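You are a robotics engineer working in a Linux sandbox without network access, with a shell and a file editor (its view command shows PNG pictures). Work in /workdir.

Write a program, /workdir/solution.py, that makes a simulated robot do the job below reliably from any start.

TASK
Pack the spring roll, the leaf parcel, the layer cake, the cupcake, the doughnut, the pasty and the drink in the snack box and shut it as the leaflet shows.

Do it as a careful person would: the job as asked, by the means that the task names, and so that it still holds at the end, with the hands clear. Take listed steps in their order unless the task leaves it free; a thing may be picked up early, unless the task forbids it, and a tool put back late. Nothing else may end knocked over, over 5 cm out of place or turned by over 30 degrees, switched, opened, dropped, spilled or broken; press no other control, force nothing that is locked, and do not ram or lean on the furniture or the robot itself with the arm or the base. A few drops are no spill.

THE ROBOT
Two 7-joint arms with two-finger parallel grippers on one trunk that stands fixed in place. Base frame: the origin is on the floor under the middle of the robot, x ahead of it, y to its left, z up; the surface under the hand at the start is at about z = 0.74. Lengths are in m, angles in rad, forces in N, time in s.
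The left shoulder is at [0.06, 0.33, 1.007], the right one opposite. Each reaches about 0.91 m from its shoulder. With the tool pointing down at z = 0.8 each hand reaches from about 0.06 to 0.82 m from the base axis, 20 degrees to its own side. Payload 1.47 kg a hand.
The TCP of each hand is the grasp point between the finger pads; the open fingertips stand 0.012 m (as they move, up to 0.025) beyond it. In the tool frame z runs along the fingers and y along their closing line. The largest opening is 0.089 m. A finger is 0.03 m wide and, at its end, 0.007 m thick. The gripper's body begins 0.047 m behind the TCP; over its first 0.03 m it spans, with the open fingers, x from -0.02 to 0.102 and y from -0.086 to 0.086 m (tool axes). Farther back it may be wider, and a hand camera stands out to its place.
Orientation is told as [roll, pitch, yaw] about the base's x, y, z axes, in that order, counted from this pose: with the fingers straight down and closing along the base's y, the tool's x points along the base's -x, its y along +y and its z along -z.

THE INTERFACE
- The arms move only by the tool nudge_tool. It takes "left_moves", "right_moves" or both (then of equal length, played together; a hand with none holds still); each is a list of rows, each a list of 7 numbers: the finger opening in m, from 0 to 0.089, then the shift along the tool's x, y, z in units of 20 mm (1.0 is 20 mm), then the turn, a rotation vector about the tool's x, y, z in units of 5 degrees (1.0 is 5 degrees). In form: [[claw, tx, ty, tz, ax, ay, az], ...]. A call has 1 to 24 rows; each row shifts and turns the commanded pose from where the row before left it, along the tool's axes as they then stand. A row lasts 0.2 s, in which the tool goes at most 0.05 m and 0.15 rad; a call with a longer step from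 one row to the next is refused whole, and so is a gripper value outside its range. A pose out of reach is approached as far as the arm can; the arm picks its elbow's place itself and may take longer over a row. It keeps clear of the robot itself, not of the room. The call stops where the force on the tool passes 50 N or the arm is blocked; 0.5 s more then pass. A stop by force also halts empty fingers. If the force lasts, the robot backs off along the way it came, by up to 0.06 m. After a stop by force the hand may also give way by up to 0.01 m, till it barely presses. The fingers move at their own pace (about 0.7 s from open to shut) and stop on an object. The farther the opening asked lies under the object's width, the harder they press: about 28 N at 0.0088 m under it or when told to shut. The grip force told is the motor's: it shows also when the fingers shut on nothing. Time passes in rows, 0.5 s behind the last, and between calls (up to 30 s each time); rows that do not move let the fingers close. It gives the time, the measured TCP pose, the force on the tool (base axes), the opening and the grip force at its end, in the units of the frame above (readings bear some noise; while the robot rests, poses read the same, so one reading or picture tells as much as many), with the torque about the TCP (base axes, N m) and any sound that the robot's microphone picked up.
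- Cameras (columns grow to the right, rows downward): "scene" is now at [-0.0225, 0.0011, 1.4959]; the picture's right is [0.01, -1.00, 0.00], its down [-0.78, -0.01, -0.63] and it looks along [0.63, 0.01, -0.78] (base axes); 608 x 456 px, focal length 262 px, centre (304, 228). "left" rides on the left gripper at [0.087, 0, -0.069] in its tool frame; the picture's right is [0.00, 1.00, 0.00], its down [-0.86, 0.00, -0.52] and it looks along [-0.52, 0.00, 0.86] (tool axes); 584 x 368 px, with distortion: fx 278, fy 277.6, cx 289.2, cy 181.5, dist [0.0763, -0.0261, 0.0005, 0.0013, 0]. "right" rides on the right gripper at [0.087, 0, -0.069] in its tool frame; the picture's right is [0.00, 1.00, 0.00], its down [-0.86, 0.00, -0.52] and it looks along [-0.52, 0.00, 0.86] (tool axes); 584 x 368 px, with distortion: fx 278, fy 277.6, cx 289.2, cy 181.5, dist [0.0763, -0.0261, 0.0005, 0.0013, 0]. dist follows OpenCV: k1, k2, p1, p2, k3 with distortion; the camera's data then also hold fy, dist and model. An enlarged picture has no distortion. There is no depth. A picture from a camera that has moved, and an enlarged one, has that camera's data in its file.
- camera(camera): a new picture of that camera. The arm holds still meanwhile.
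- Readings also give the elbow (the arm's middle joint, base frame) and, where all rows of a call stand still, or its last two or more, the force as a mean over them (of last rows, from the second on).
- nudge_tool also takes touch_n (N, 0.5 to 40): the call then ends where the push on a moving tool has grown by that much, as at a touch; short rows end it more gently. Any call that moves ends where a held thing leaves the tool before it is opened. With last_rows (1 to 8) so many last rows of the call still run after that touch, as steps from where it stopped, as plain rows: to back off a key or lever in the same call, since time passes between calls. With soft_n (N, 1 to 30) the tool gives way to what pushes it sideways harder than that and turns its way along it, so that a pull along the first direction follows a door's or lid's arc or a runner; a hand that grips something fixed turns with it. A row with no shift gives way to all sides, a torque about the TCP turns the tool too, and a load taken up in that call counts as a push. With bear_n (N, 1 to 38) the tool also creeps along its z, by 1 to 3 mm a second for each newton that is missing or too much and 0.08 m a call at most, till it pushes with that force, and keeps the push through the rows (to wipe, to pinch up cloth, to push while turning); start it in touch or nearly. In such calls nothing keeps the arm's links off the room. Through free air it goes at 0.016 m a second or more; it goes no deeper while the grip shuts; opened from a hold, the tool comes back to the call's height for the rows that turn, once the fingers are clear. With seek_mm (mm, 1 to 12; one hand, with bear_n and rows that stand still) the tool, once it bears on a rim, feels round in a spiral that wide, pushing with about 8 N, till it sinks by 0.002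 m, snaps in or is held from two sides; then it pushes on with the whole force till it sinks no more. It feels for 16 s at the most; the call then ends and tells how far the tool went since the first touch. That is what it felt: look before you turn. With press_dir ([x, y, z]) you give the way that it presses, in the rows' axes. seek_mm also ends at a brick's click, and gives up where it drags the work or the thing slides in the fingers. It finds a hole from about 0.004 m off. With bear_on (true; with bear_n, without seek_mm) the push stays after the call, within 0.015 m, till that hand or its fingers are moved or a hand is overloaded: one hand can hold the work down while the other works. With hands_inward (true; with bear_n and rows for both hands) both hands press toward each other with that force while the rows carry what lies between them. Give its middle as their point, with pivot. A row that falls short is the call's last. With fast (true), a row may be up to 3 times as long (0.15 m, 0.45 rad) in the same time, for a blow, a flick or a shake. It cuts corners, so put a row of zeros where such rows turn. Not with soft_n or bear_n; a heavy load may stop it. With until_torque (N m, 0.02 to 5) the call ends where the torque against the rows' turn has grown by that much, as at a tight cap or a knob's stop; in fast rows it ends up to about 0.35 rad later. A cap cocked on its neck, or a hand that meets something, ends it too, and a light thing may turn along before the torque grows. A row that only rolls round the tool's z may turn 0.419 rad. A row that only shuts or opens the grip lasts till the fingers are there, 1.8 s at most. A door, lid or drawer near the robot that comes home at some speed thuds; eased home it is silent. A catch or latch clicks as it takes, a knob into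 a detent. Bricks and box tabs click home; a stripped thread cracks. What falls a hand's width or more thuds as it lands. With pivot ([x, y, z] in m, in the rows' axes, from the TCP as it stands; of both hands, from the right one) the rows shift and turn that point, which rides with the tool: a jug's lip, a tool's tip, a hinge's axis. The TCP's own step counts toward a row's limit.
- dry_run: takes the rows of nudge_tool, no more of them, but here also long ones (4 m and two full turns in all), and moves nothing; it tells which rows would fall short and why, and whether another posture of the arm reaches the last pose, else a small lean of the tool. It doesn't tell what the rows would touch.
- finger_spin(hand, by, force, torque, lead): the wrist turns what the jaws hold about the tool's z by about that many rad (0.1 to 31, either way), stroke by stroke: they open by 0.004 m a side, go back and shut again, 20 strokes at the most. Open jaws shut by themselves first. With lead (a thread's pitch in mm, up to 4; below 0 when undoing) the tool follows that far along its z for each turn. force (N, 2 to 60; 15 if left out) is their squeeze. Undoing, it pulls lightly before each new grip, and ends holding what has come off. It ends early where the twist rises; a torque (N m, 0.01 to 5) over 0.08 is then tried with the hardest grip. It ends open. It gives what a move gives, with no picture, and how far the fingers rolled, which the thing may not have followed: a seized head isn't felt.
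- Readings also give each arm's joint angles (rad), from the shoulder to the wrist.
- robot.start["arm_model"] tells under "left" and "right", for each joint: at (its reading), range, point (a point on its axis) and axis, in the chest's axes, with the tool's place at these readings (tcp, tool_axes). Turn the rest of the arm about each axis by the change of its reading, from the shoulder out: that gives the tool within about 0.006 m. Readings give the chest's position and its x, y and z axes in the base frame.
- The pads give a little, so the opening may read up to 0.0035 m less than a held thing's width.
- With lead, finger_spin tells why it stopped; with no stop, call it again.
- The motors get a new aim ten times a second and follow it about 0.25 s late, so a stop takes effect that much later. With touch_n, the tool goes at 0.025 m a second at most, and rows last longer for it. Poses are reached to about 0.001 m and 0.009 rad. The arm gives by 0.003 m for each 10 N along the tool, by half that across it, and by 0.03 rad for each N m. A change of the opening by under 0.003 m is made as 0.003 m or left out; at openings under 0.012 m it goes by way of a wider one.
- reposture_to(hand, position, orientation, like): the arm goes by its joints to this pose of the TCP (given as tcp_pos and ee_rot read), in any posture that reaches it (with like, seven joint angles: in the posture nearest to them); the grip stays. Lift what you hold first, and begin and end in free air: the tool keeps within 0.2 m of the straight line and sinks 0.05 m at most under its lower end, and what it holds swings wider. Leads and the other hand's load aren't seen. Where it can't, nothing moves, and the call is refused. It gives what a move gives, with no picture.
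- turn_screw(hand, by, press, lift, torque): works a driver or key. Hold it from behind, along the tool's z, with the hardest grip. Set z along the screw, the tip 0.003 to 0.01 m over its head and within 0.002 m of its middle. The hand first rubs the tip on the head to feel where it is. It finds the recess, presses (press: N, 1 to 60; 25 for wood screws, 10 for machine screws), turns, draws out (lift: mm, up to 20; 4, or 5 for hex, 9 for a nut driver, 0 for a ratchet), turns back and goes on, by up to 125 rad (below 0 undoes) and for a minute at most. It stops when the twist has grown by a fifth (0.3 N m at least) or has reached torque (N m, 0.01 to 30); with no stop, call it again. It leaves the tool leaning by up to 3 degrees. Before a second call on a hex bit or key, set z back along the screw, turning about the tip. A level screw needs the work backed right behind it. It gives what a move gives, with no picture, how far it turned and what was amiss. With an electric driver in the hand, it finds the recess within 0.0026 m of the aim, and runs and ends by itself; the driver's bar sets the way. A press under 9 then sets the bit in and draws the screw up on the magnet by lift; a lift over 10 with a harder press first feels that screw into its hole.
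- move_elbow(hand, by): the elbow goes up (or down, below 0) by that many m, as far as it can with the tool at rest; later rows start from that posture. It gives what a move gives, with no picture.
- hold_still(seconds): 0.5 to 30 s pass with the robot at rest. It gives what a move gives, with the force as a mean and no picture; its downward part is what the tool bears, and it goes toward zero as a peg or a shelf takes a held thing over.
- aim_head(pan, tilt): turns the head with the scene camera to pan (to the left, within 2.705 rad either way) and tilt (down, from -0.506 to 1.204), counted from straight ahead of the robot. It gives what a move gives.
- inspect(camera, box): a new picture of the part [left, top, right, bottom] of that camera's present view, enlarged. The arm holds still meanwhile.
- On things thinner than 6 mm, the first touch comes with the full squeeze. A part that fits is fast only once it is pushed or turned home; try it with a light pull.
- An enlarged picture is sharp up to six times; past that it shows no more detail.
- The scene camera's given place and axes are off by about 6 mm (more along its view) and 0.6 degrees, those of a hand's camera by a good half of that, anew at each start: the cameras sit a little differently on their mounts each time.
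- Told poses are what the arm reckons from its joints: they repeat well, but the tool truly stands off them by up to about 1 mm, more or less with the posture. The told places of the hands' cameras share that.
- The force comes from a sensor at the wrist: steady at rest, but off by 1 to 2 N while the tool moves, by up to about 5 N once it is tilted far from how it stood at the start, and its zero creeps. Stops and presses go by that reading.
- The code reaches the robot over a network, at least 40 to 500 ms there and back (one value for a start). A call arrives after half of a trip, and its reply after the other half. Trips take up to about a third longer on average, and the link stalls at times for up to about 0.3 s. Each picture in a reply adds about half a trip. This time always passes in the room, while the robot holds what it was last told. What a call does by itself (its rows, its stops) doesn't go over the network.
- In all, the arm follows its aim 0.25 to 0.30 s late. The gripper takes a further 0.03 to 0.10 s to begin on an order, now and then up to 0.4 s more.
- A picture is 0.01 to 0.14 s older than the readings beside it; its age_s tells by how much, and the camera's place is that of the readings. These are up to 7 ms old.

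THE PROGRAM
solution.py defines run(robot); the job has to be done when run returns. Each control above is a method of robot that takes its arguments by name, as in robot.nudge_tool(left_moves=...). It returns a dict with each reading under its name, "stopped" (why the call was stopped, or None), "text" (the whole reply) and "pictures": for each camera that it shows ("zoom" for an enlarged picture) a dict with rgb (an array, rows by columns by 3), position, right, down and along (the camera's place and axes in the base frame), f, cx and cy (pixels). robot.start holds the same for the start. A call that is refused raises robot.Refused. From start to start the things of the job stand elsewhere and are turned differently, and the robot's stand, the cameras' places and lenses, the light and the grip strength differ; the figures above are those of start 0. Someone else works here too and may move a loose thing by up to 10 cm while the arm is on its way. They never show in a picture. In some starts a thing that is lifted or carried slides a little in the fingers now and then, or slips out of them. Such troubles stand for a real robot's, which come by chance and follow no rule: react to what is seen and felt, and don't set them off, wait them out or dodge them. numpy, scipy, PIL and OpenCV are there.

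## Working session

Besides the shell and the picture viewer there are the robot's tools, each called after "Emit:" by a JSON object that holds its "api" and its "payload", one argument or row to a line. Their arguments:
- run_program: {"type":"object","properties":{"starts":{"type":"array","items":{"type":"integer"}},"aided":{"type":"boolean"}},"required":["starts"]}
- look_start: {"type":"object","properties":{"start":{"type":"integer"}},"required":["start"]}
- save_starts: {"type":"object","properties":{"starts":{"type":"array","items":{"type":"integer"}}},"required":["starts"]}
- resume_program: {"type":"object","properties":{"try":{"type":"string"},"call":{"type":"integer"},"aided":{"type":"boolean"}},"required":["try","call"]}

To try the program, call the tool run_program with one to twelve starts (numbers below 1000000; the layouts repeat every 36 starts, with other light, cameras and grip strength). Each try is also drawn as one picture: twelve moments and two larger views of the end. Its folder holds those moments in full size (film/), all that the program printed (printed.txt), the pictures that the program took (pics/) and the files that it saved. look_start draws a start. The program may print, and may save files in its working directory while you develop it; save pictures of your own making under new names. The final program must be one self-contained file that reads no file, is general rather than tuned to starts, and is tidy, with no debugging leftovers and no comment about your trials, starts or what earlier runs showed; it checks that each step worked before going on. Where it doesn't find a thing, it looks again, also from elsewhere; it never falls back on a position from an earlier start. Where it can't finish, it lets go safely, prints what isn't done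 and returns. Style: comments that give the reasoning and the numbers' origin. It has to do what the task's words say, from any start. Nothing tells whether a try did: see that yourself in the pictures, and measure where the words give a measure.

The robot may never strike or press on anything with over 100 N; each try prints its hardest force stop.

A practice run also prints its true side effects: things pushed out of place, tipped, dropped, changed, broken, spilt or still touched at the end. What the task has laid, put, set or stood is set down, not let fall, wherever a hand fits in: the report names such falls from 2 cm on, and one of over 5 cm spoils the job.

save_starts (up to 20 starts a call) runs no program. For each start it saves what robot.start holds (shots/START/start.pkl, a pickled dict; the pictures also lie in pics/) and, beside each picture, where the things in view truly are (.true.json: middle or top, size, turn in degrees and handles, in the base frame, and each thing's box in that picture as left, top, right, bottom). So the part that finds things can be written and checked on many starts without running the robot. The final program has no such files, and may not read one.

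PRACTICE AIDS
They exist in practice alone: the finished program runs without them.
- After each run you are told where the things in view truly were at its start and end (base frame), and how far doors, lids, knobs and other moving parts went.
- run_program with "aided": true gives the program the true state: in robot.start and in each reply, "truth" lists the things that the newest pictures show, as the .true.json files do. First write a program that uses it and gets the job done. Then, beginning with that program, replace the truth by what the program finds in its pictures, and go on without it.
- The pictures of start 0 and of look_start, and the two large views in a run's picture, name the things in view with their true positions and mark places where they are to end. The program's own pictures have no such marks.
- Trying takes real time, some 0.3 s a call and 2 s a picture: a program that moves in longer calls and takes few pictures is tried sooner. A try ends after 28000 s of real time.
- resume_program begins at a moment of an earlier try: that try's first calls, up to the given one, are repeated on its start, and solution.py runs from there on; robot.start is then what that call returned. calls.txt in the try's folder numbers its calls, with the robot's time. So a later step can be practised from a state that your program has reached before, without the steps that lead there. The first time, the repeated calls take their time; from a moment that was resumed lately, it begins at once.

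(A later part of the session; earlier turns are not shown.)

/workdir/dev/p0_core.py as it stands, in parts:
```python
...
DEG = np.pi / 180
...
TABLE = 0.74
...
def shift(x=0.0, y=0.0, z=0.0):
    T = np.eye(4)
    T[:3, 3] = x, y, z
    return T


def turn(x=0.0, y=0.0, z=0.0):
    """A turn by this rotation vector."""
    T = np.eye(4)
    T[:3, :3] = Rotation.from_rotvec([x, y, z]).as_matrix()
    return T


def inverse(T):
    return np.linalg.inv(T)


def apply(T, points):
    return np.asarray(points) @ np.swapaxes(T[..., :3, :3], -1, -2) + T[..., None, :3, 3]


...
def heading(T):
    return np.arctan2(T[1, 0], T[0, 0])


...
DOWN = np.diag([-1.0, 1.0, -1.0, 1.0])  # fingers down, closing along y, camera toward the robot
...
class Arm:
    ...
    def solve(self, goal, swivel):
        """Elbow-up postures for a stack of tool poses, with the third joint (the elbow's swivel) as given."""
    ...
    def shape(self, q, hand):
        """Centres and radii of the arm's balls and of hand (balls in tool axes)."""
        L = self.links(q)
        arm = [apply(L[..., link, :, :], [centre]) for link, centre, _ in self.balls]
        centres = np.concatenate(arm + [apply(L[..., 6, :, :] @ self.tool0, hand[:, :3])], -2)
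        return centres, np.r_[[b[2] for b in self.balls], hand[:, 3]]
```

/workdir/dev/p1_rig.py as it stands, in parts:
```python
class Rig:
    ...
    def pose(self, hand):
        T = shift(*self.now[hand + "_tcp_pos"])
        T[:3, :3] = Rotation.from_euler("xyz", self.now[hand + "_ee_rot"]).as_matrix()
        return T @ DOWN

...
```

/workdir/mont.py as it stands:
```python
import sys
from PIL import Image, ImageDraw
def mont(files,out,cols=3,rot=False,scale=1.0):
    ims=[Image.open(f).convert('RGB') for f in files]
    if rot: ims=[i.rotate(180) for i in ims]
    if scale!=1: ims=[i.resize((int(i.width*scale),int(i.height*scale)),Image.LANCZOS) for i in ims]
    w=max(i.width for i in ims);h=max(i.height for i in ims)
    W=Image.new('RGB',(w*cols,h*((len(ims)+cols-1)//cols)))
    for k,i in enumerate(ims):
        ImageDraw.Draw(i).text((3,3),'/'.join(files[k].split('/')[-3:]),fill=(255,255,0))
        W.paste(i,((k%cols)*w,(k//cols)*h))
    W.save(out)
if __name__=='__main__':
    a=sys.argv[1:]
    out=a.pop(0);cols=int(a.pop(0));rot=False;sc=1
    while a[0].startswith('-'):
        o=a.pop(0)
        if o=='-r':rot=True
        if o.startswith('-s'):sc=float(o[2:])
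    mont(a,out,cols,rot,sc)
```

```bash
cd /workdir; python3 - <<'EOF'
import json,collections,numpy as np
A=collections.defaultdict(list)
for s in range(36):
    th={}
    for c in ['scene','left','right']:
        for t in json.load(open(f'shots/{s}/pics/000_{c}.true.json'))['things']: th[t['name']]=t
    b=np.array(th['snack box']['centre'])
    for n,t in th.items():
        if 'centre' in t and 'size' in t and 'now' not in t: A[n].append([s,*(np.array(t['centre'])-[b[0],b[1],0]),*t['size'],t['yaw']])
np.set_printoptions(precision=3,suppress=True,linewidth=170)
for n,a in A.items():
    a=np.array(a); print(n,len(a),a.min(0)[1:],a.max(0)[1:])
print(np.array(A['snack box leaflet'])[:,[0,1,2,7]])
EOF
```

```text
leaf parcel 31 [  -0.223   -0.32     0.752    0.07     0.03     0.025 -166.   ] [  0.17    0.165   0.752   0.07    0.03    0.025 176.   ]
layer cake 29 [  -0.231   -0.36     0.752    0.056    0.03     0.024 -174.   ] [  0.172   0.128   0.752   0.056   0.03    0.024 177.   ]
cupcake 33 [  -0.216   -0.104    0.759    0.048    0.048    0.038 -176.   ] [  0.3     0.361   0.759   0.048   0.048   0.038 179.   ]
doughnut 31 [  -0.205    0.029    0.751    0.054    0.054    0.021 -170.   ] [  0.29    0.322   0.751   0.054   0.054   0.021 178.   ]
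pasty 31 [  -0.215   -0.096    0.75     0.072    0.032    0.021 -172.   ] [  0.298   0.345   0.75    0.072   0.032   0.021 176.   ]
drink 31 [  -0.173    0.099    0.76     0.055    0.055    0.04  -176.   ] [  0.279   0.359   0.76    0.055   0.055   0.04  166.   ]
snack box 36 [  0.      0.      0.741   0.211   0.147   0.002 -90.   ] [  0.      0.      0.741   0.211   0.147   0.002 -90.   ]
spring roll 30 [  -0.247   -0.304    0.753    0.078    0.032    0.026 -168.   ] [  0.154   0.09    0.753   0.078   0.032   0.026 179.   ]
long white divider 2 [  0.01    0.495   0.768   0.149   0.01    0.04  -90.   ] [  0.01    0.495   0.768   0.149   0.01    0.04  -90.   ]
short teal divider 2 [ -0.07    0.495   0.768   0.108   0.01    0.04  -90.   ] [ -0.07    0.495   0.768   0.108   0.01    0.04  -90.   ]
divider rack 2 [ -0.03    0.495   0.75    0.17    0.115   0.02  -90.   ] [ -0.03    0.495   0.75    0.17    0.115   0.02  -90.   ]Traceback (most recent call last):
  File "<stdin>", line 13, in <module>
IndexError: too many indices for array: array is 1-dimensional, but 2 were indexed
```

View /workdir/pics/sheet0.png

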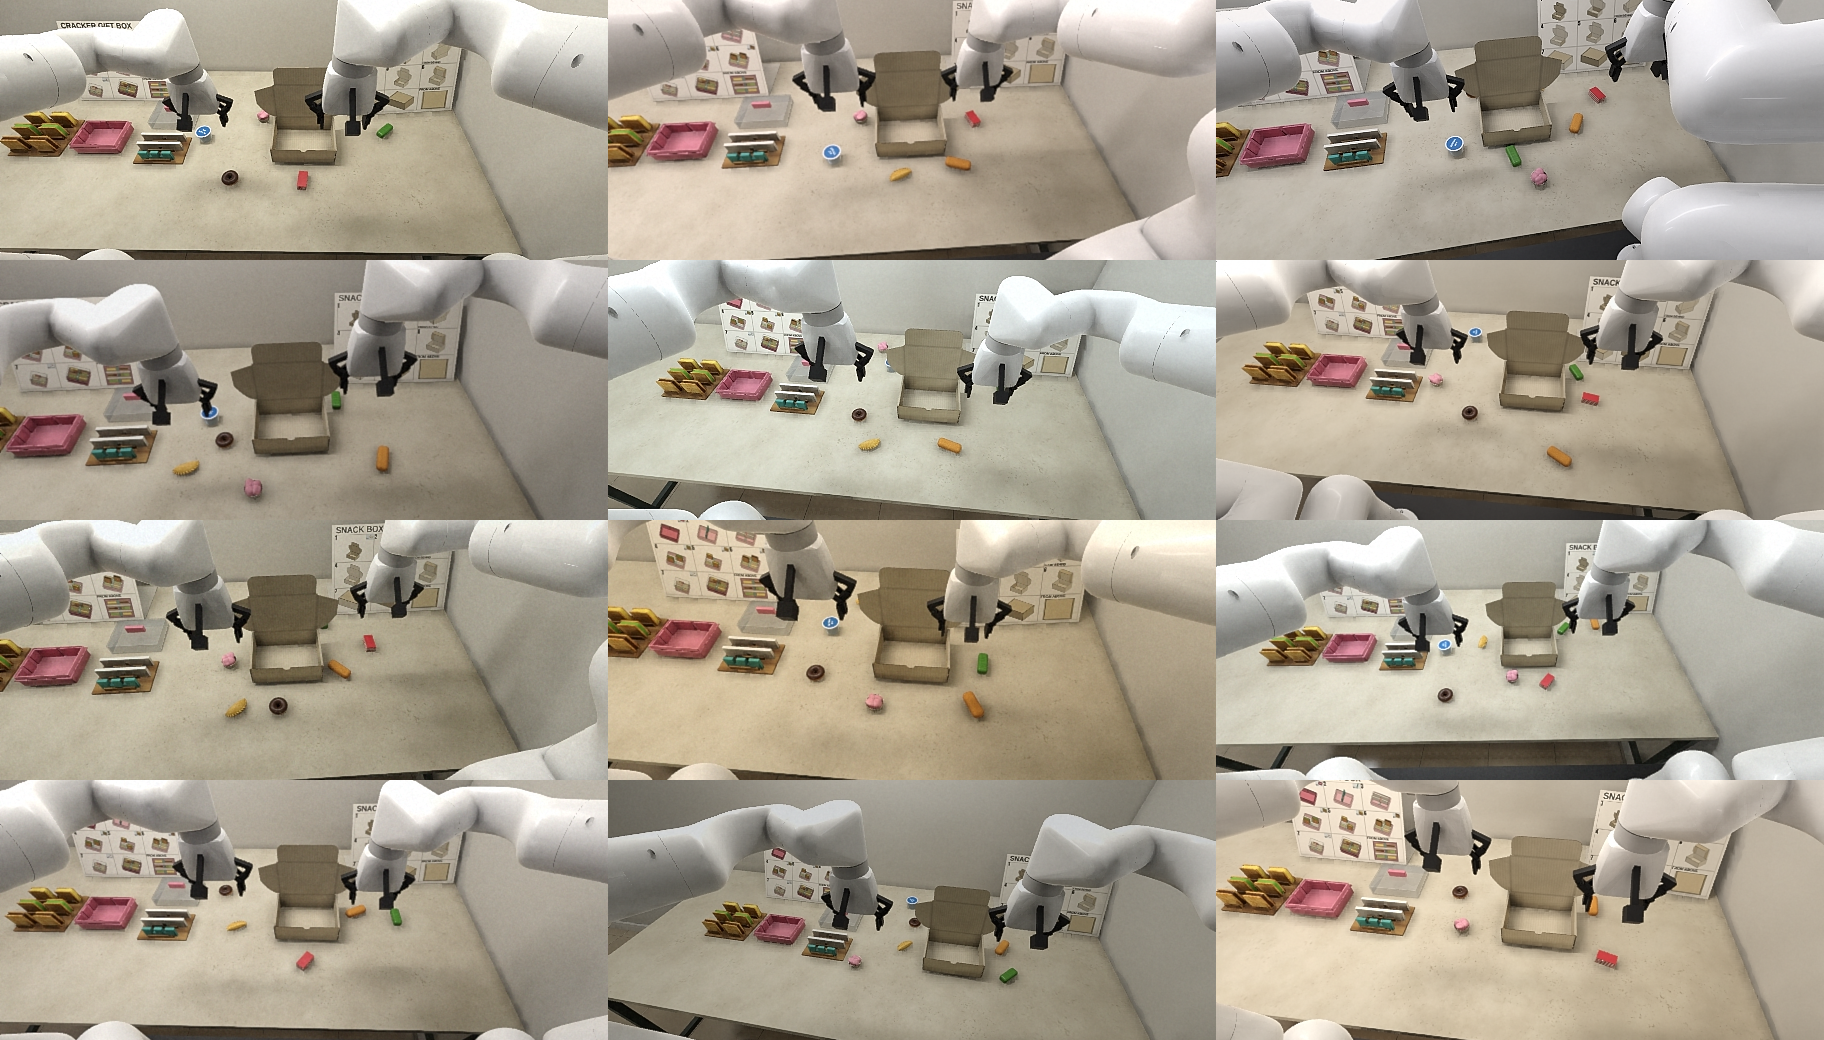

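```bash
cd /workdir; python3 mont.py pics/a.png 3 runs/004_start0/pics/0{24,26,29}_left.png runs/010_start3/pics/0{04,08,11,15,18,23,26,31,34,38,41,46}_zoom.png
```

```text
(no output)
```

View /workdir/pics/a.png

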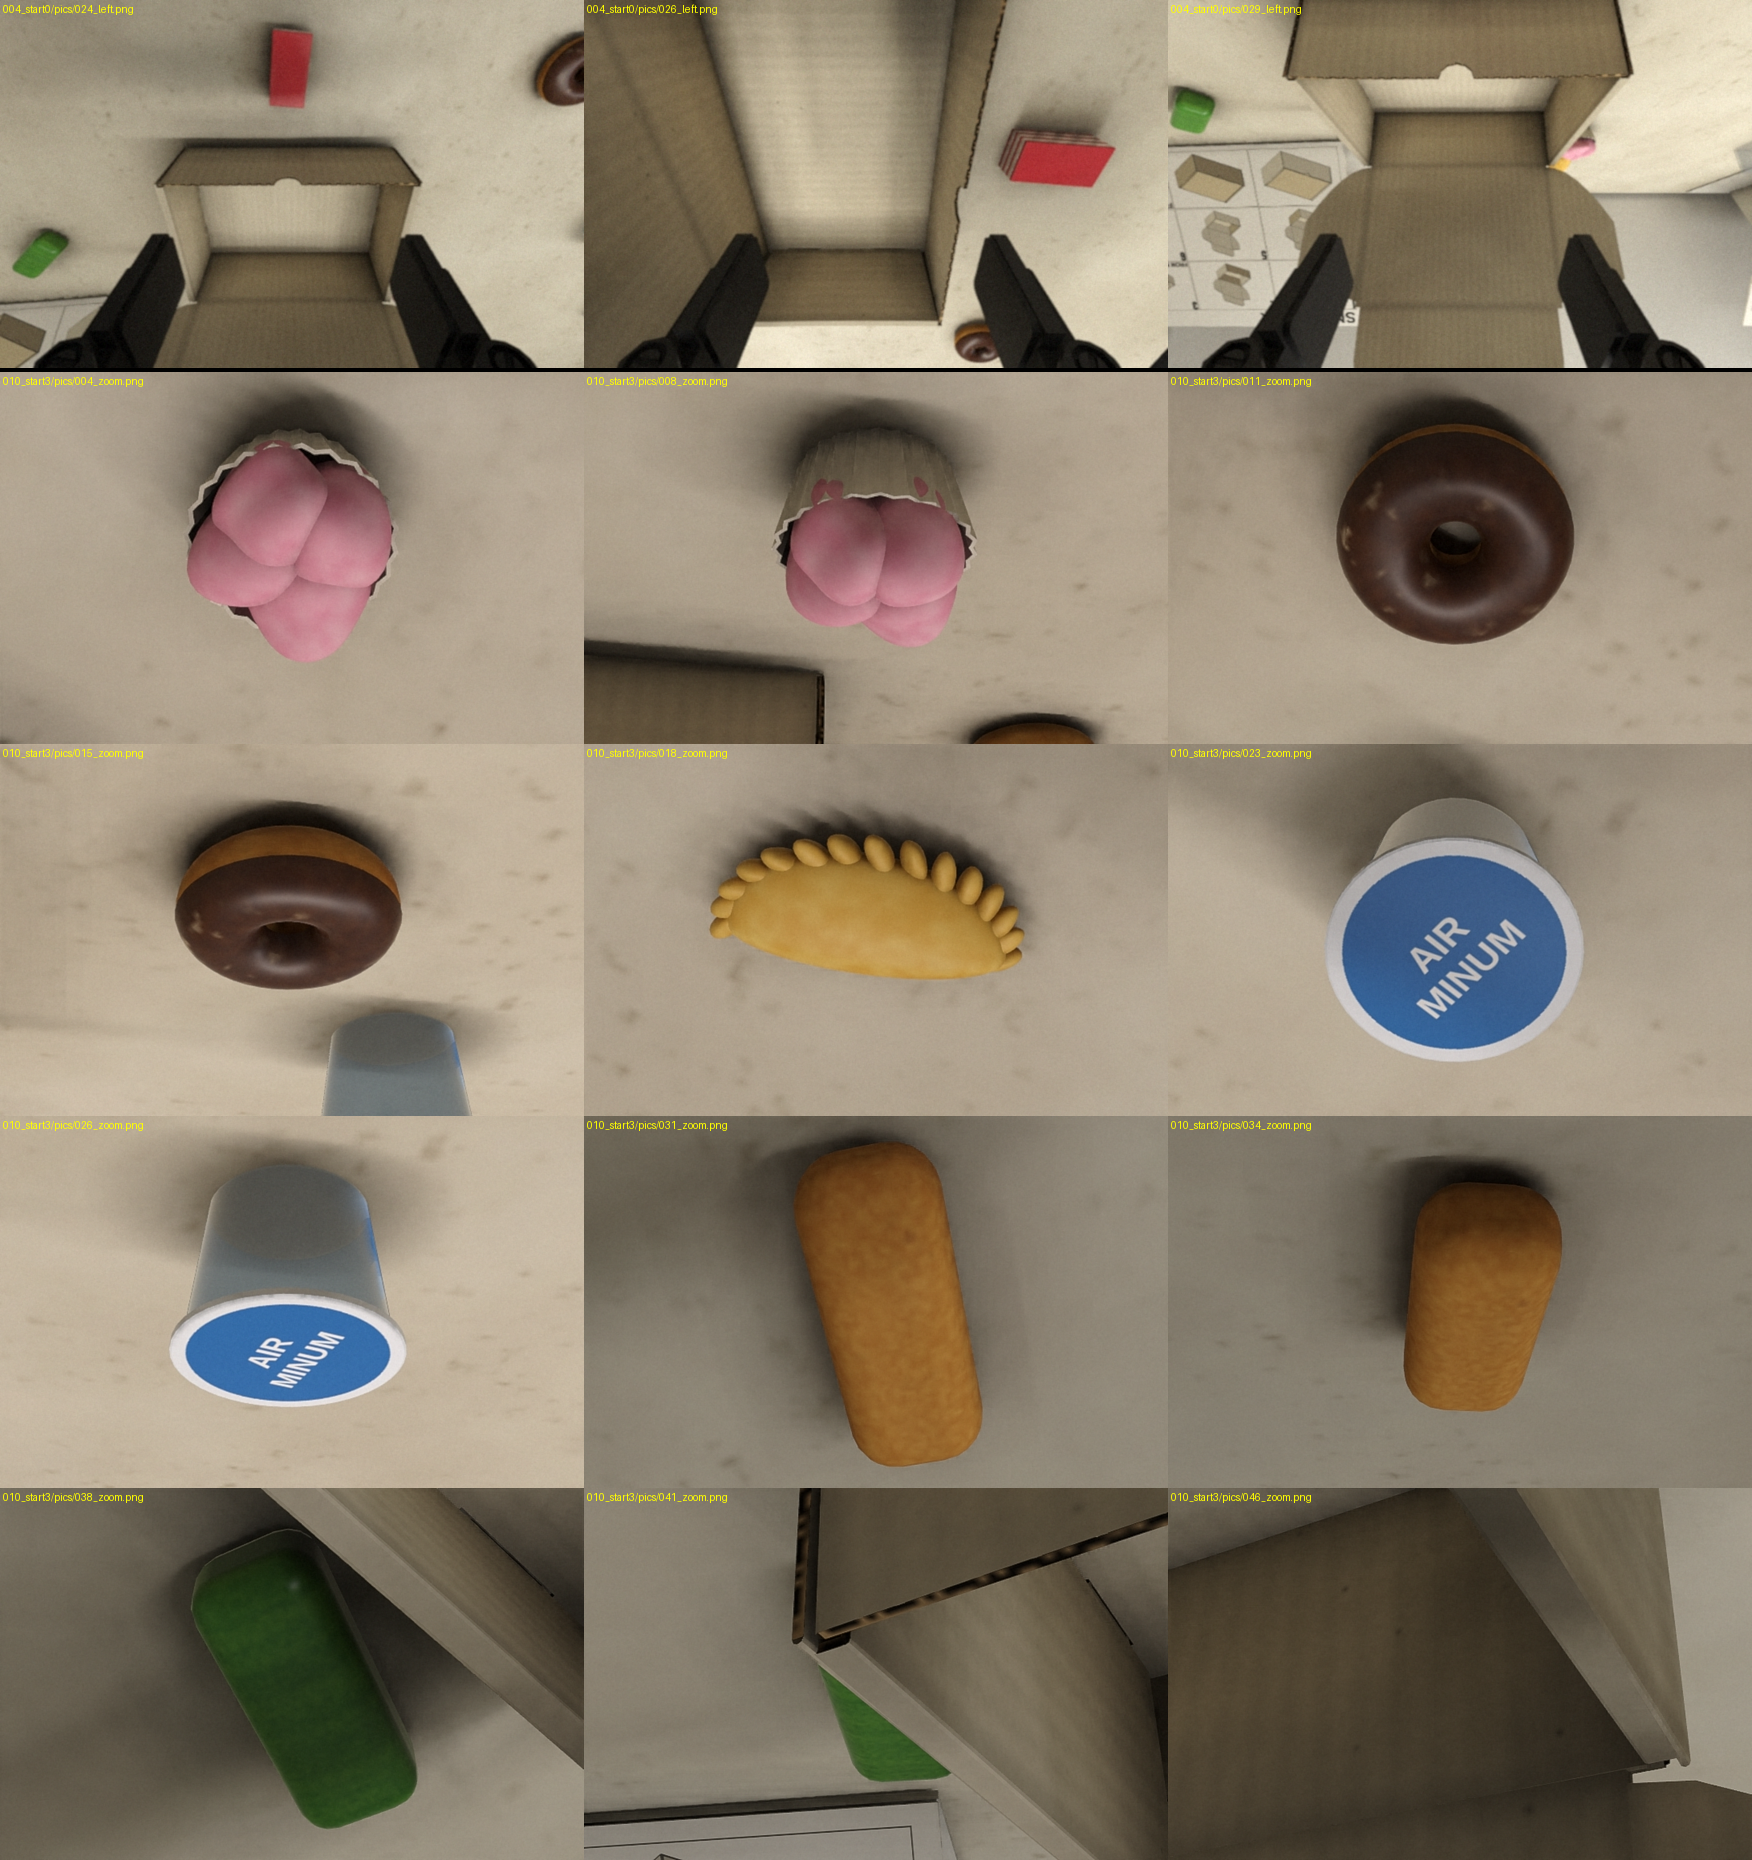

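```bash
cd /workdir/dev; cat > p2_see.py <<'EOF'


# ---------------------------------------------------------------- pictures

class View:
    """A picture with its lens bend taken out, and the pose of its camera (x right, y down, z along)."""

    def __init__(self, picture, mount=np.eye(4)):
        self.rgb = np.ascontiguousarray(picture["rgb"])
        f = picture["f"]
        self.K = np.array([[f, 0, picture["cx"] - .5], [0, picture.get("fy", f), picture["cy"] - .5], [0, 0, 1]])
        if picture.get("dist") is not None:
            self.rgb = cv2.undistort(self.rgb, self.K, np.array(picture["dist"]))
        self.told = shift(*picture["position"])
        self.told[:3, :3] = np.transpose([picture["right"], picture["down"], picture["along"]])
        self.pose = self.told @ mount
        self.slopes = {}

    def project(self, points):
        """Columns and rows of these points; those behind the camera land far outside."""
        X = (points - self.pose[:3, 3]) @ self.pose[:3, :3]
        return (X @ self.K.T)[..., :2] / np.maximum(X[..., 2:], 1e-3)

    def on_level(self, pixel, z):
        ray = self.pose[:3, :3] @ np.linalg.solve(self.K, [*pixel, 1])
        return self.pose[:3, 3] + ray * (z - self.pose[2, 3]) / min(ray[2], -1e-3)

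    def edge_strength(self, pixels, normals, blur):
        """0 to 1: how sharply the brightness changes across the given lines, blur pixels round them."""
        if blur not in self.slopes:
            grey = cv2.GaussianBlur(np.log(self.rgb.mean(2, dtype=np.float32) + 12), (0, 0), .8)
            gx, gy = np.gradient(grey)[::-1]
            size = gx * gx + gy * gy + .02 ** 2  # 2 % a pixel is about the grain: weaker slopes fade out
            tensor = np.dstack([gx * gx - gy * gy, 2 * gx * gy]) / size[..., None]  # by the doubled angle
            self.slopes[blur] = cv2.GaussianBlur(tensor * np.minimum(size, .15 ** 2)[..., None] ** .25 / .15 ** .5, (0, 0), blur)
        T = cv2.remap(self.slopes[blur], pixels.astype(np.float32), None, cv2.INTER_LINEAR)
        nx, ny = normals[..., 0], normals[..., 1]
        return (T[..., 0] * (nx * nx - ny * ny) + T[..., 1] * 2 * nx * ny) / (nx * nx + ny * ny + 1e-12)


def outline(*lines, spacing=.008):
    """Short pieces (N, 2, 3) along these chains of corners."""
    pieces = []
    for line in map(np.array, lines):
        for a, b in zip(line, line[1:]):
            points = np.linspace(a, b, max(2, round(np.linalg.norm(b - a) / spacing) + 1))
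            pieces += list(zip(points, points[1:]))
    return np.array(pieces)


def edge_score(views, pieces, poses, size):
    """Mean edge strength along the pieces for each of the poses; size (m) is how far off an edge still counts."""
    total = 0
    for view in views:
        ends = view.project(apply(poses, pieces.reshape(-1, 3))).reshape(len(poses), -1, 2, 2)
        scale = view.K[0, 0] / np.linalg.norm(poses[len(poses) // 2, :3, 3] - view.pose[:3, 3])
        blur = max(.7, 2 ** round(np.log2(size * scale)))
        along = ends[:, :, 1] - ends[:, :, 0]
        total = total + view.edge_strength(ends.mean(2), along[..., ::-1] * [1, -1], blur).mean(1)
    return total / len(views)


def nudged(pose, steps):
    """The pose moved by each (x, y, turn) of steps, in its own axes."""
    T = np.tile(np.eye(4), (len(steps), 1, 1))
    T[:, :3, :3] = Rotation.from_rotvec(steps[:, 2:] * [0, 0, 1]).as_matrix()
    T[:, :2, 3] = steps[:, :2]
    return pose @ T


def fit_edges(views, pieces, pose, reach, swing, step):
    """Where a thing stands on the table, within reach (m) and swing (rad) of pose: a grid search,
    then finer ones round its best places. Gives the pose and its score."""
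    lever = np.abs(pieces[..., :2]).max()

    def grid(reach, swing, step):
        axis = lambda r, d: np.arange(-round(r / d), round(r / d) + 1) * d
        return np.stack(np.meshgrid(axis(reach, step), axis(reach, step), axis(swing, step / lever)), -1).reshape(-1, 3)

    poses = nudged(pose, grid(reach, swing, step))
    scores = np.concatenate([edge_score(views, pieces[::2], part, step / 2)
                             for part in np.array_split(poses, len(poses) // 2000 + 1)])
    results = []
    for _ in range(4):
        best, size = poses[scores.argmax()], step
        scores[np.linalg.norm(poses[:, :2, 3] - best[:2, 3], axis=1) < 1.5 * step] = -1
        while size > .0004:
            size /= 2
            near = nudged(best, grid(2 * size, 2 * size / lever, size))
            score = edge_score(views, pieces, near, size / 2)
            best = near[score.argmax()]
        results.append((best, score.max()))
    return max(results, key=lambda r: r[1])
EOF
cat > util.py <<'EOF'
import json,pickle,sys,time,glob,os
from PIL import Image
exec(open('/workdir/dev/p0_core.py').read()); exec(open('/workdir/dev/p2_see.py').read())
np.set_printoptions(precision=4,suppress=True,linewidth=170)
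def loadpic(f):
    p=json.load(open(f[:-4]+'.json')); p['rgb']=np.array(Image.open(f).convert('RGB')); return p
def truth_of(s):
    th={}
    for c in ['scene','left','right']:
        for t in json.load(open(f'/workdir/shots/{s}/pics/000_{c}.true.json'))['things']: th[t['name']]=t
    return th
def draw(im,view,pieces,pose,col,z=1):
    e=view.project(apply(pose,pieces.reshape(-1,3))).reshape(-1,2,2)
    for a,b in e:
        if np.abs(np.r_[a,b]).max()<3000: cv2.line(im,tuple((((a+.5)*z-.5)*16).astype(int)),tuple(((((a+b)/2+.5)*z-.5)*16).astype(int)),col,1,cv2.LINE_AA,4)
def sheet(ims,cols,out='/workdir/pics/a.png'):
    h=max(i.shape[0] for i in ims); w=max(i.shape[1] for i in ims); S=np.zeros((h*((len(ims)+cols-1)//cols),w*cols,3),np.uint8)
    for k,i in enumerate(ims): S[k//cols*h:k//cols*h+i.shape[0],k%cols*w:k%cols*w+i.shape[1]]=i
    Image.fromarray(S).save(out)
EOF
cat > t3.py <<'EOF'
from util import *
print(open('/workdir/runs/004_start0/pics/004_right.json').read())
v=View(loadpic('/workdir/runs/004_start0/pics/004_right.png'))
a=np.array([.555+.139,.01-.165,.74]);b=np.array([.555+.176,.01-.587,.74]);c=np.array([.555+.289,.01-.153,1.005])
ex=(b-a)/np.linalg.norm(b-a); ey=(c-a)-ex*((c-a)@ex); print(np.linalg.norm(b-a),np.linalg.norm(ey)); ey/=np.linalg.norm(ey)
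X,Y=np.meshgrid(np.arange(-20,450,.5),np.arange(330,-20,-.5))
im=cv2.remap(v.rgb,v.project(a+X[...,None]*ex/1000+Y[...,None]*ey/1000).astype(np.float32),None,cv2.INTER_LINEAR)
for x in range(0,450,50): cv2.line(im,((x+20)*2,690),((x+20)*2,700),(255,0,0)); 
for y in range(0,330,50): cv2.line(im,(0,(330-y)*2),(10,(330-y)*2),(255,0,0))
sheet([im],1)
EOF
python3 t3.py
```

```text
{"position": [0.4454, -0.361, 0.8932], "right": [-0.0035, 1.0, -0.0028], "down": [0.0256, 0.0029, 0.9997], "along": [0.9997, 0.0034, -0.0256], "f": 278.0, "cx": 289.2, "cy": 181.5, "fy": 277.6, "dist": [0.0763, -0.0261, 0.0005, 0.0013, 0], "model": "radial", "age_s": 0.023}
0.4236189325325297 0.3047419954653691
```

View /workdir/pics/a.png

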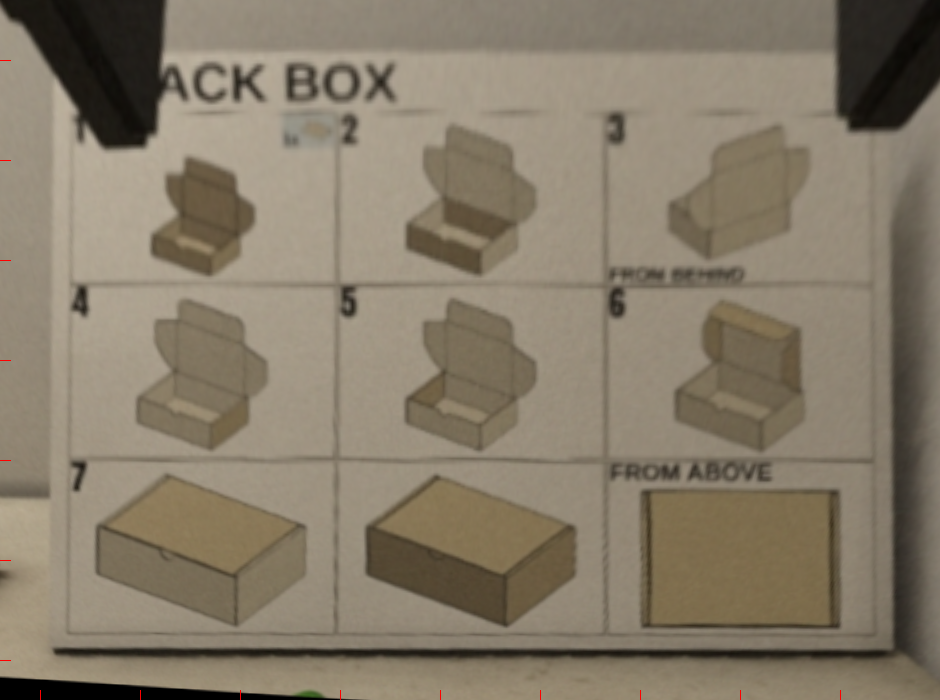

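```bash
cd /workdir/dev; cat > p3_things.py <<'EOF'


# ---------------------------------------------------------------- the box and the leaflet
# Box axes: origin on the table under the floor's middle, x toward the lid's hinge, y to the left.
# The sizes are those of the card, taken from close pictures.

RIM = .071      # the walls' height
BACK = .074     # from the middle to the front wall and to the back wall, which carries the hinge
LID = .145      # from the hinge to the tuck flap's crease
FLAP = .065
CREASE = .0975  # from the middle to a wing's crease; the side walls stand from 0.101 to 0.106
WING = [(.0085, 0), (.023, .0035), (.037, .015), (.049, .034), (.0625, .061), (.062, .118), (0, .14)]  # out, along lid


def lid_frame(box, lid):
    """On the hinge, z along the lid; lid is 0 upright and 90 degrees shut."""
    return box @ shift(BACK, 0, RIM) @ turn(y=-lid)


def wing_frame(box, lid, fold, side):
    return lid_frame(box, lid) @ shift(y=side * CREASE) @ turn(z=side * fold)


def flap_frame(box, lid, fold):
    return lid_frame(box, lid) @ shift(z=LID) @ turn(y=-fold)


def both_sides(*lines):
    return [np.array(line) * [1, side, 1] for line in lines for side in (1, -1)]


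TRAY_EDGES = outline(*both_sides(
    [(-BACK, .014, RIM), (-BACK, .105, RIM), (-BACK, .105, 0), (-BACK, 0, 0)],
    [(-BACK, .106, RIM), (BACK, .106, RIM)], [(-BACK, .101, RIM), (BACK, .101, RIM)],
    [(-.05, .1, .002), (.073, .1, .002), (.073, 0, .002)], [(.073, .1, .002), (.073, .1, RIM)]))
OPEN_EDGES = np.concatenate([TRAY_EDGES, outline(*both_sides(
    [(BACK, CREASE + s, RIM + t) for s, t in WING],
    [(BACK, y, RIM + LID + z) for y, z in ((.093, 0), (.093, .044), (.087, .059), (.072, FLAP), (0, FLAP))]))])

LEAFLET = turn(y=30 * DEG)  # the board, 0.42 by 0.305, leans back; origin in the middle of its foot
LEAFLET_EDGES = outline(*[apply(LEAFLET, [(0, y, z) for y, z in line]) for line in (
    [(-.21, .004), (.21, .004), (.21, .304), (-.21, .304), (-.21, .004)],
    [(-.085, .016), (-.184, .016), (-.184, .085), (-.085, .085), (-.085, .016)],
    *([(-.201, z), (.201, z)] for z in (.1005, .187)), *([(y, .013), (y, .274)] for y in (-.067, .067)),
    *([(y + .052, .066), (y + .017, .092), (y - .052, .067), (y - .052, .042), (y - .018, .017), (y + .052, .044),
       (y + .052, .066)] for y in (0, .135)))], spacing=.012)
EOF
sed -i "s#exec(open('/workdir/dev/p2_see.py').read())#exec(open('/workdir/dev/p2_see.py').read()); exec(open('/workdir/dev/p3_things.py').read())#" util.py
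cat > t4.py <<'EOF'
from util import *
ims=[]
for s in range(36):
    v=View(loadpic(f'/workdir/shots/{s}/pics/000_scene.png')); b=truth_of(s)['snack box']['centre']; t=time.time()
    B,sc=fit_edges([v],OPEN_EDGES,shift(.57,-.04,TABLE),.22,.25,.012); t1=time.time()-t
    L,s2=fit_edges([v],LEAFLET_EDGES,shift(B[0,3]+.2,B[1,3]-.33,TABLE),.14,.45,.016)
    print(s,(B[:2,3]-b[:2])*1000//1,'%.1f %.2f %.1fs'%(heading(B)/DEG,sc,t1),(L[:2,3]-B[:2,3]).round(3),'%.1f %.2f'%(heading(L)/DEG,s2))
    im=v.rgb.copy(); draw(im,v,OPEN_EDGES,B,(255,0,0)); draw(im,v,LEAFLET_EDGES,L,(0,0,255)); ims.append(im[70:330,210:530])
sheet(ims,6)
EOF
python3 t4.py
```

```text
0 [-5. -1.] 0.4 0.52 0.4s [ 0.165 -0.383] 5.2 0.27
1 [11.  8.] 0.9 0.53 0.4s [ 0.219 -0.377] -1.6 0.21
2 [8. 8.] 0.0 0.54 0.4s [ 0.215 -0.346] -1.4 0.31
3 [-14. -12.] 0.1 0.55 0.4s [ 0.189 -0.36 ] -1.9 0.22
4 [12.  8.] 1.2 0.47 0.4s [ 0.212 -0.363] 0.3 0.16
5 [7. 8.] 0.4 0.61 0.4s [ 0.163 -0.377] -1.8 0.20
6 [-3.  4.] 0.0 0.59 0.4s [ 0.205 -0.379] -0.3 0.24
7 [ 6. -4.] 1.2 0.56 0.4s [ 0.182 -0.339] 7.7 0.22
8 [ 2. -3.] 0.4 0.59 0.4s [ 0.225 -0.381] -0.9 0.17
9 [ 1. -5.] 0.5 0.60 0.4s [ 0.181 -0.394] 11.9 0.16
10 [10.  2.] -0.1 0.56 0.4s [ 0.209 -0.391] 1.4 0.14
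11 [-5. -4.] -0.5 0.50 0.4s [ 0.19  -0.349] -7.4 0.18
12 [ 5. -3.] 0.1 0.61 0.4s [ 0.198 -0.419] 11.2 0.18
13 [11. 11.] -0.9 0.45 0.4s [ 0.152 -0.359] 7.5 0.30
14 [6. 0.] 0.0 0.61 0.4s [ 0.165 -0.285] -3.7 0.16
15 [6. 0.] 0.0 0.58 0.4s [ 0.213 -0.353] 0.3 0.23
16 [12. -1.] 0.4 0.43 0.3s [ 0.221 -0.388] 0.3 0.16
17 [-2. 10.] 0.0 0.55 0.4s [ 0.21  -0.381] 1.7 0.21
18 [-1. -2.] -0.3 0.62 0.4s [ 0.162 -0.313] 1.9 0.21
19 [10. 13.] -0.5 0.52 0.4s [ 0.21 -0.36] 0.4 0.22
20 [-9. -7.] -0.9 0.53 0.4s [ 0.169 -0.271] 2.7 0.17
21 [-9. -5.] 1.2 0.56 0.4s [ 0.197 -0.361] -0.9 0.21
22 [-1. -3.] -0.1 0.52 0.4s [ 0.223 -0.318] -1.4 0.11
23 [ 6. -1.] -0.3 0.58 0.4s [ 0.189 -0.387] 3.1 0.15
24 [0. 6.] -0.3 0.56 0.3s [ 0.05 -0.17] 2.0 0.13
25 [-4. -1.] 0.4 0.53 0.4s [ 0.193 -0.347] 8.9 0.17
26 [14.  8.] 0.9 0.52 0.4s [ 0.187 -0.315] -7.4 0.15
27 [17. -5.] 1.3 0.59 0.4s [ 0.234 -0.358] -1.7 0.16
28 [ 5. -4.] 0.4 0.55 0.3s [ 0.229 -0.38 ] -1.2 0.18
29 [-19. -10.] 0.7 0.59 0.3s [ 0.196 -0.344] 0.6 0.18
30 [-3. -4.] -0.0 0.61 0.4s [ 0.208 -0.378] -3.0 0.19
31 [-5. -2.] 0.7 0.59 0.4s [ 0.196 -0.428] 13.7 0.19
32 [-8.  4.] 0.4 0.52 0.4s [ 0.219 -0.375] 0.7 0.20
33 [-4.  0.] -0.4 0.52 0.3s [ 0.204 -0.358] -1.1 0.18
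34 [-6. -8.] -0.7 0.57 0.4s [ 0.149 -0.34 ] -4.5 0.20
35 [-6.  0.] 0.0 0.57 0.3s [ 0.183 -0.354] 3.5 0.17
```

View /workdir/pics/a.png

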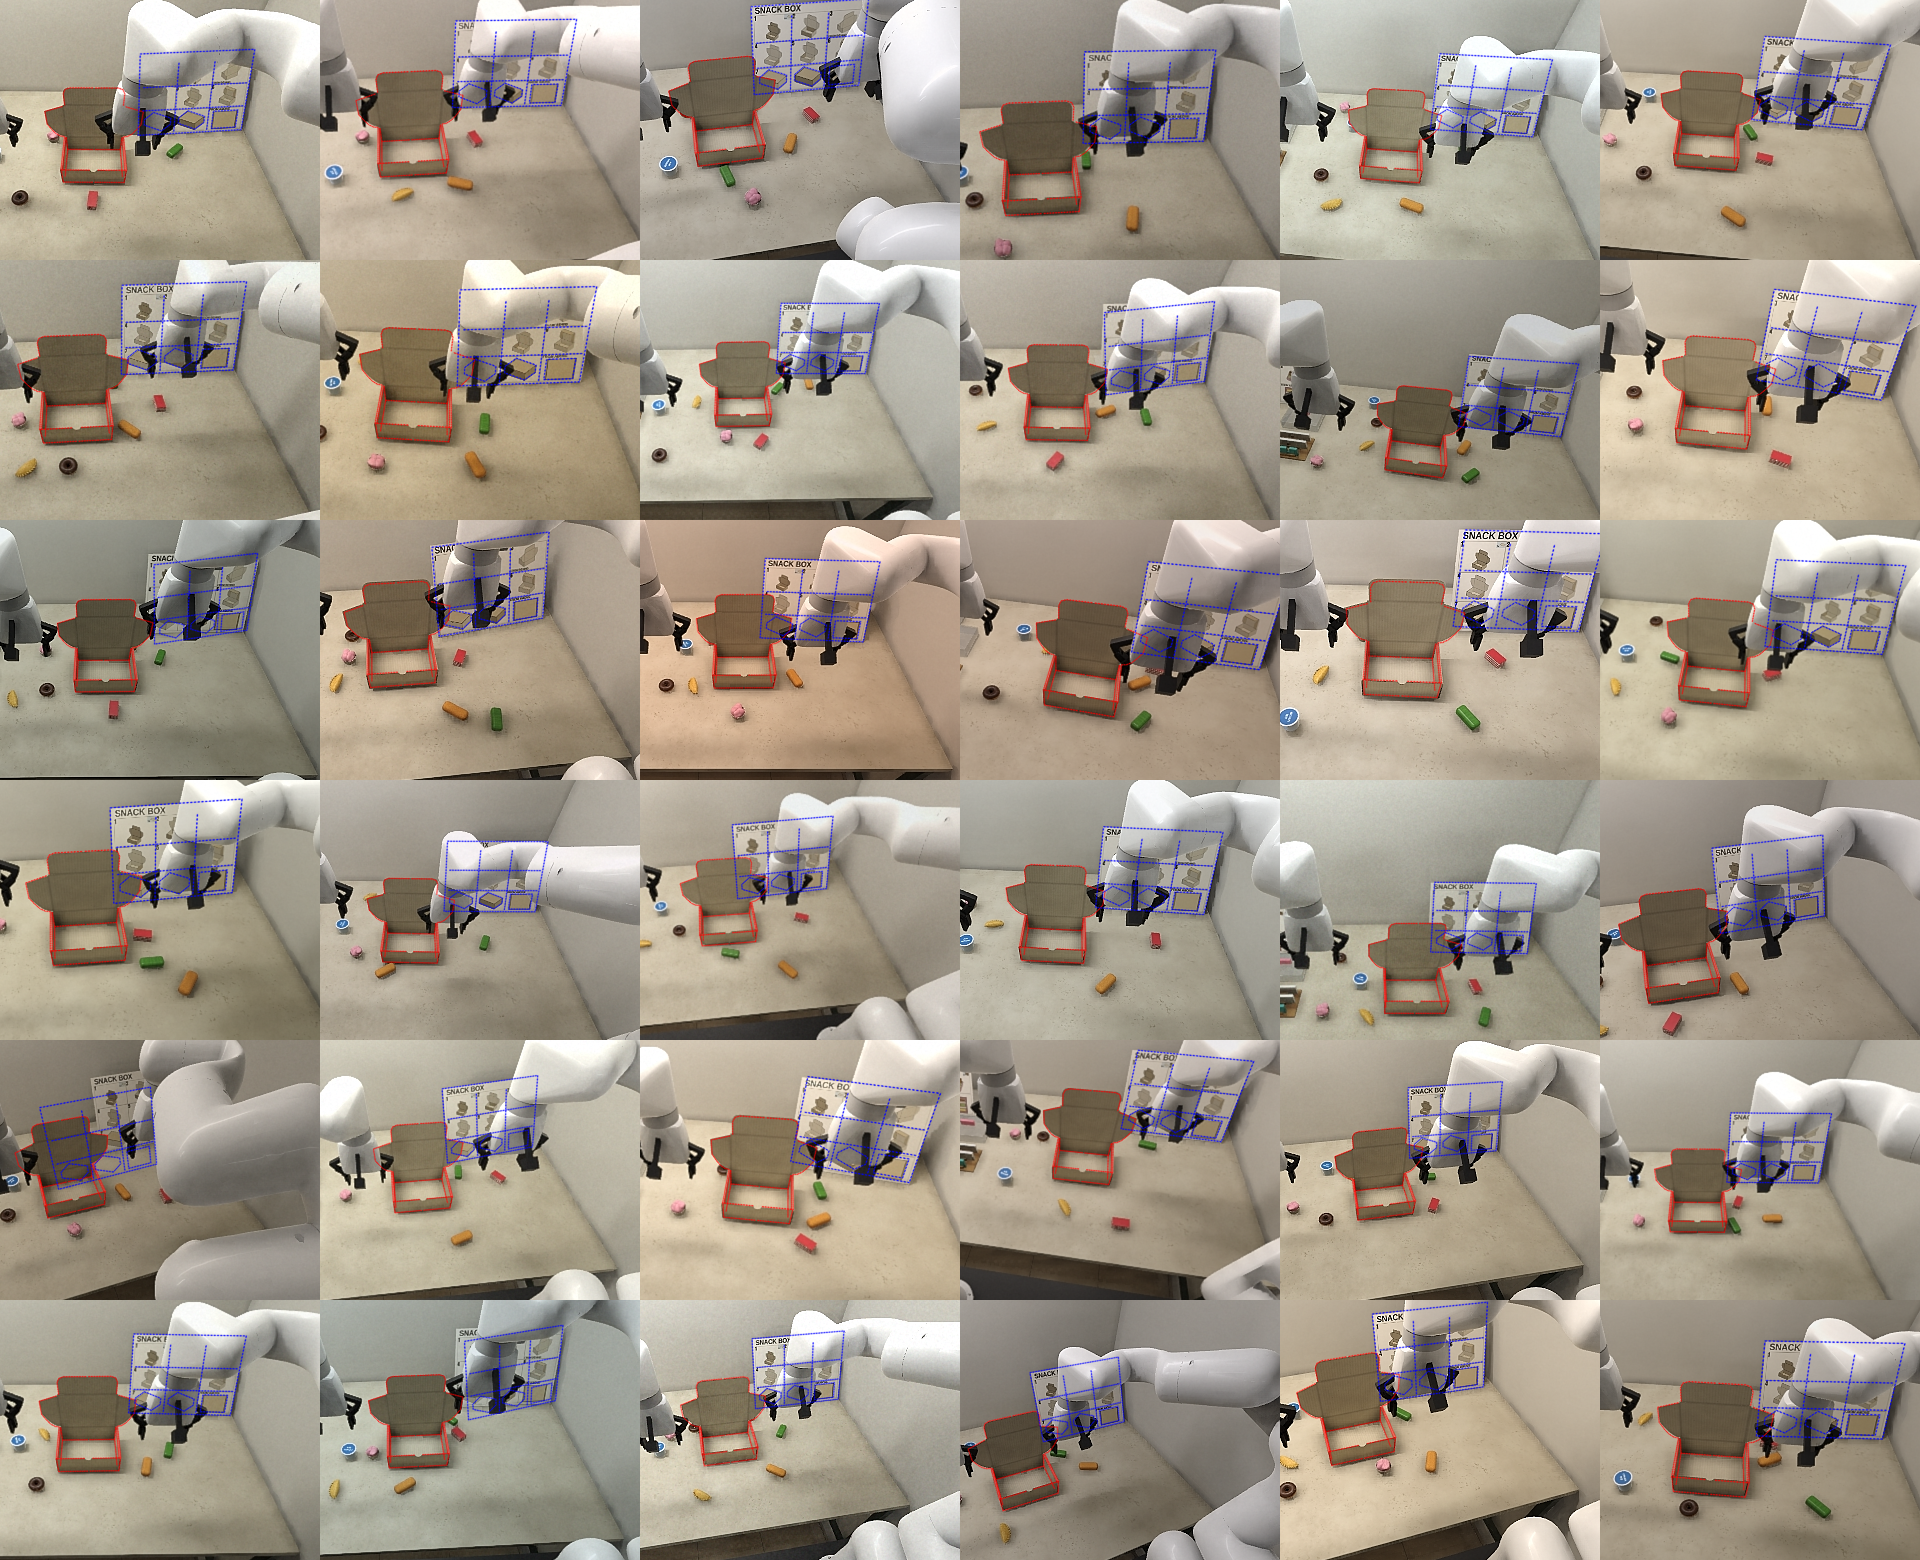

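```bash
cd /workdir/dev; cat > t5.py <<'EOF'
from util import *
ims=[]
h=.0444
E=outline(*both_sides([(.016,h+.007,-.02),(.016,h+.007,.012),(.016,h,.012),(-.016,h,.012),(-.016,h,-.03)]),spacing=.003)
for s in (0,1,2,3,4,5):
    st=pickle.load(open(f'/workdir/shots/{s}/start.pkl','rb')); hand='left'
    v=View(st['pictures'][hand]); T=shift(*st[hand+'_tcp_pos']); T[:3,:3]=Rotation.from_euler('xyz',st[hand+'_ee_rot']).as_matrix(); T=T@DOWN
    print((inverse(T)@v.told)[:3].ravel(),v.K[[0,1,0,1],[0,1,2,2]],st[hand+'_width'])
    im=cv2.resize(v.rgb,None,fx=3,fy=3,interpolation=cv2.INTER_CUBIC); im=(255*(im/255)**.6).astype(np.uint8); draw(im,v,E,T,(255,0,0),3); ims.append(np.hstack([im[640:1104,200:650],im[640:1104,1100:1550]]))
sheet(ims,2)
EOF
python3 t5.py
```

```text
[-0.0009 -0.8563 -0.5165  0.0868  1.     -0.0009  0.0001 -0.0006 -0.0005 -0.5165  0.8563 -0.0693] [278.  277.6 288.7 181. ] 0.0888
[-0.0009 -0.8564 -0.5164  0.087   1.     -0.0004 -0.0009  0.0007  0.0005 -0.5163  0.8564 -0.0694] [278.  277.6 288.7 181. ] 0.0889
[-0.0008 -0.8559 -0.517   0.0873  1.      0.0001 -0.0015 -0.0002  0.0014 -0.517   0.8559 -0.0697] [278.  277.6 288.7 181. ] 0.089
[ 0.0003 -0.8558 -0.5175  0.0866  1.     -0.0003  0.0012 -0.0008 -0.0013 -0.5175  0.8558 -0.0693] [278.  277.6 288.7 181. ] 0.0887
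[-0.0002 -0.8568 -0.5157  0.087   1.      0.0001 -0.0007  0.0005  0.0006 -0.5157  0.8568 -0.0693] [278.  277.6 288.7 181. ] 0.0887
[-0.0007 -0.8556 -0.5177  0.0874  1.     -0.0007 -0.0003  0.0001 -0.0002 -0.5177  0.8556 -0.0693] [278.  277.6 288.7 181. ] 0.0888
```

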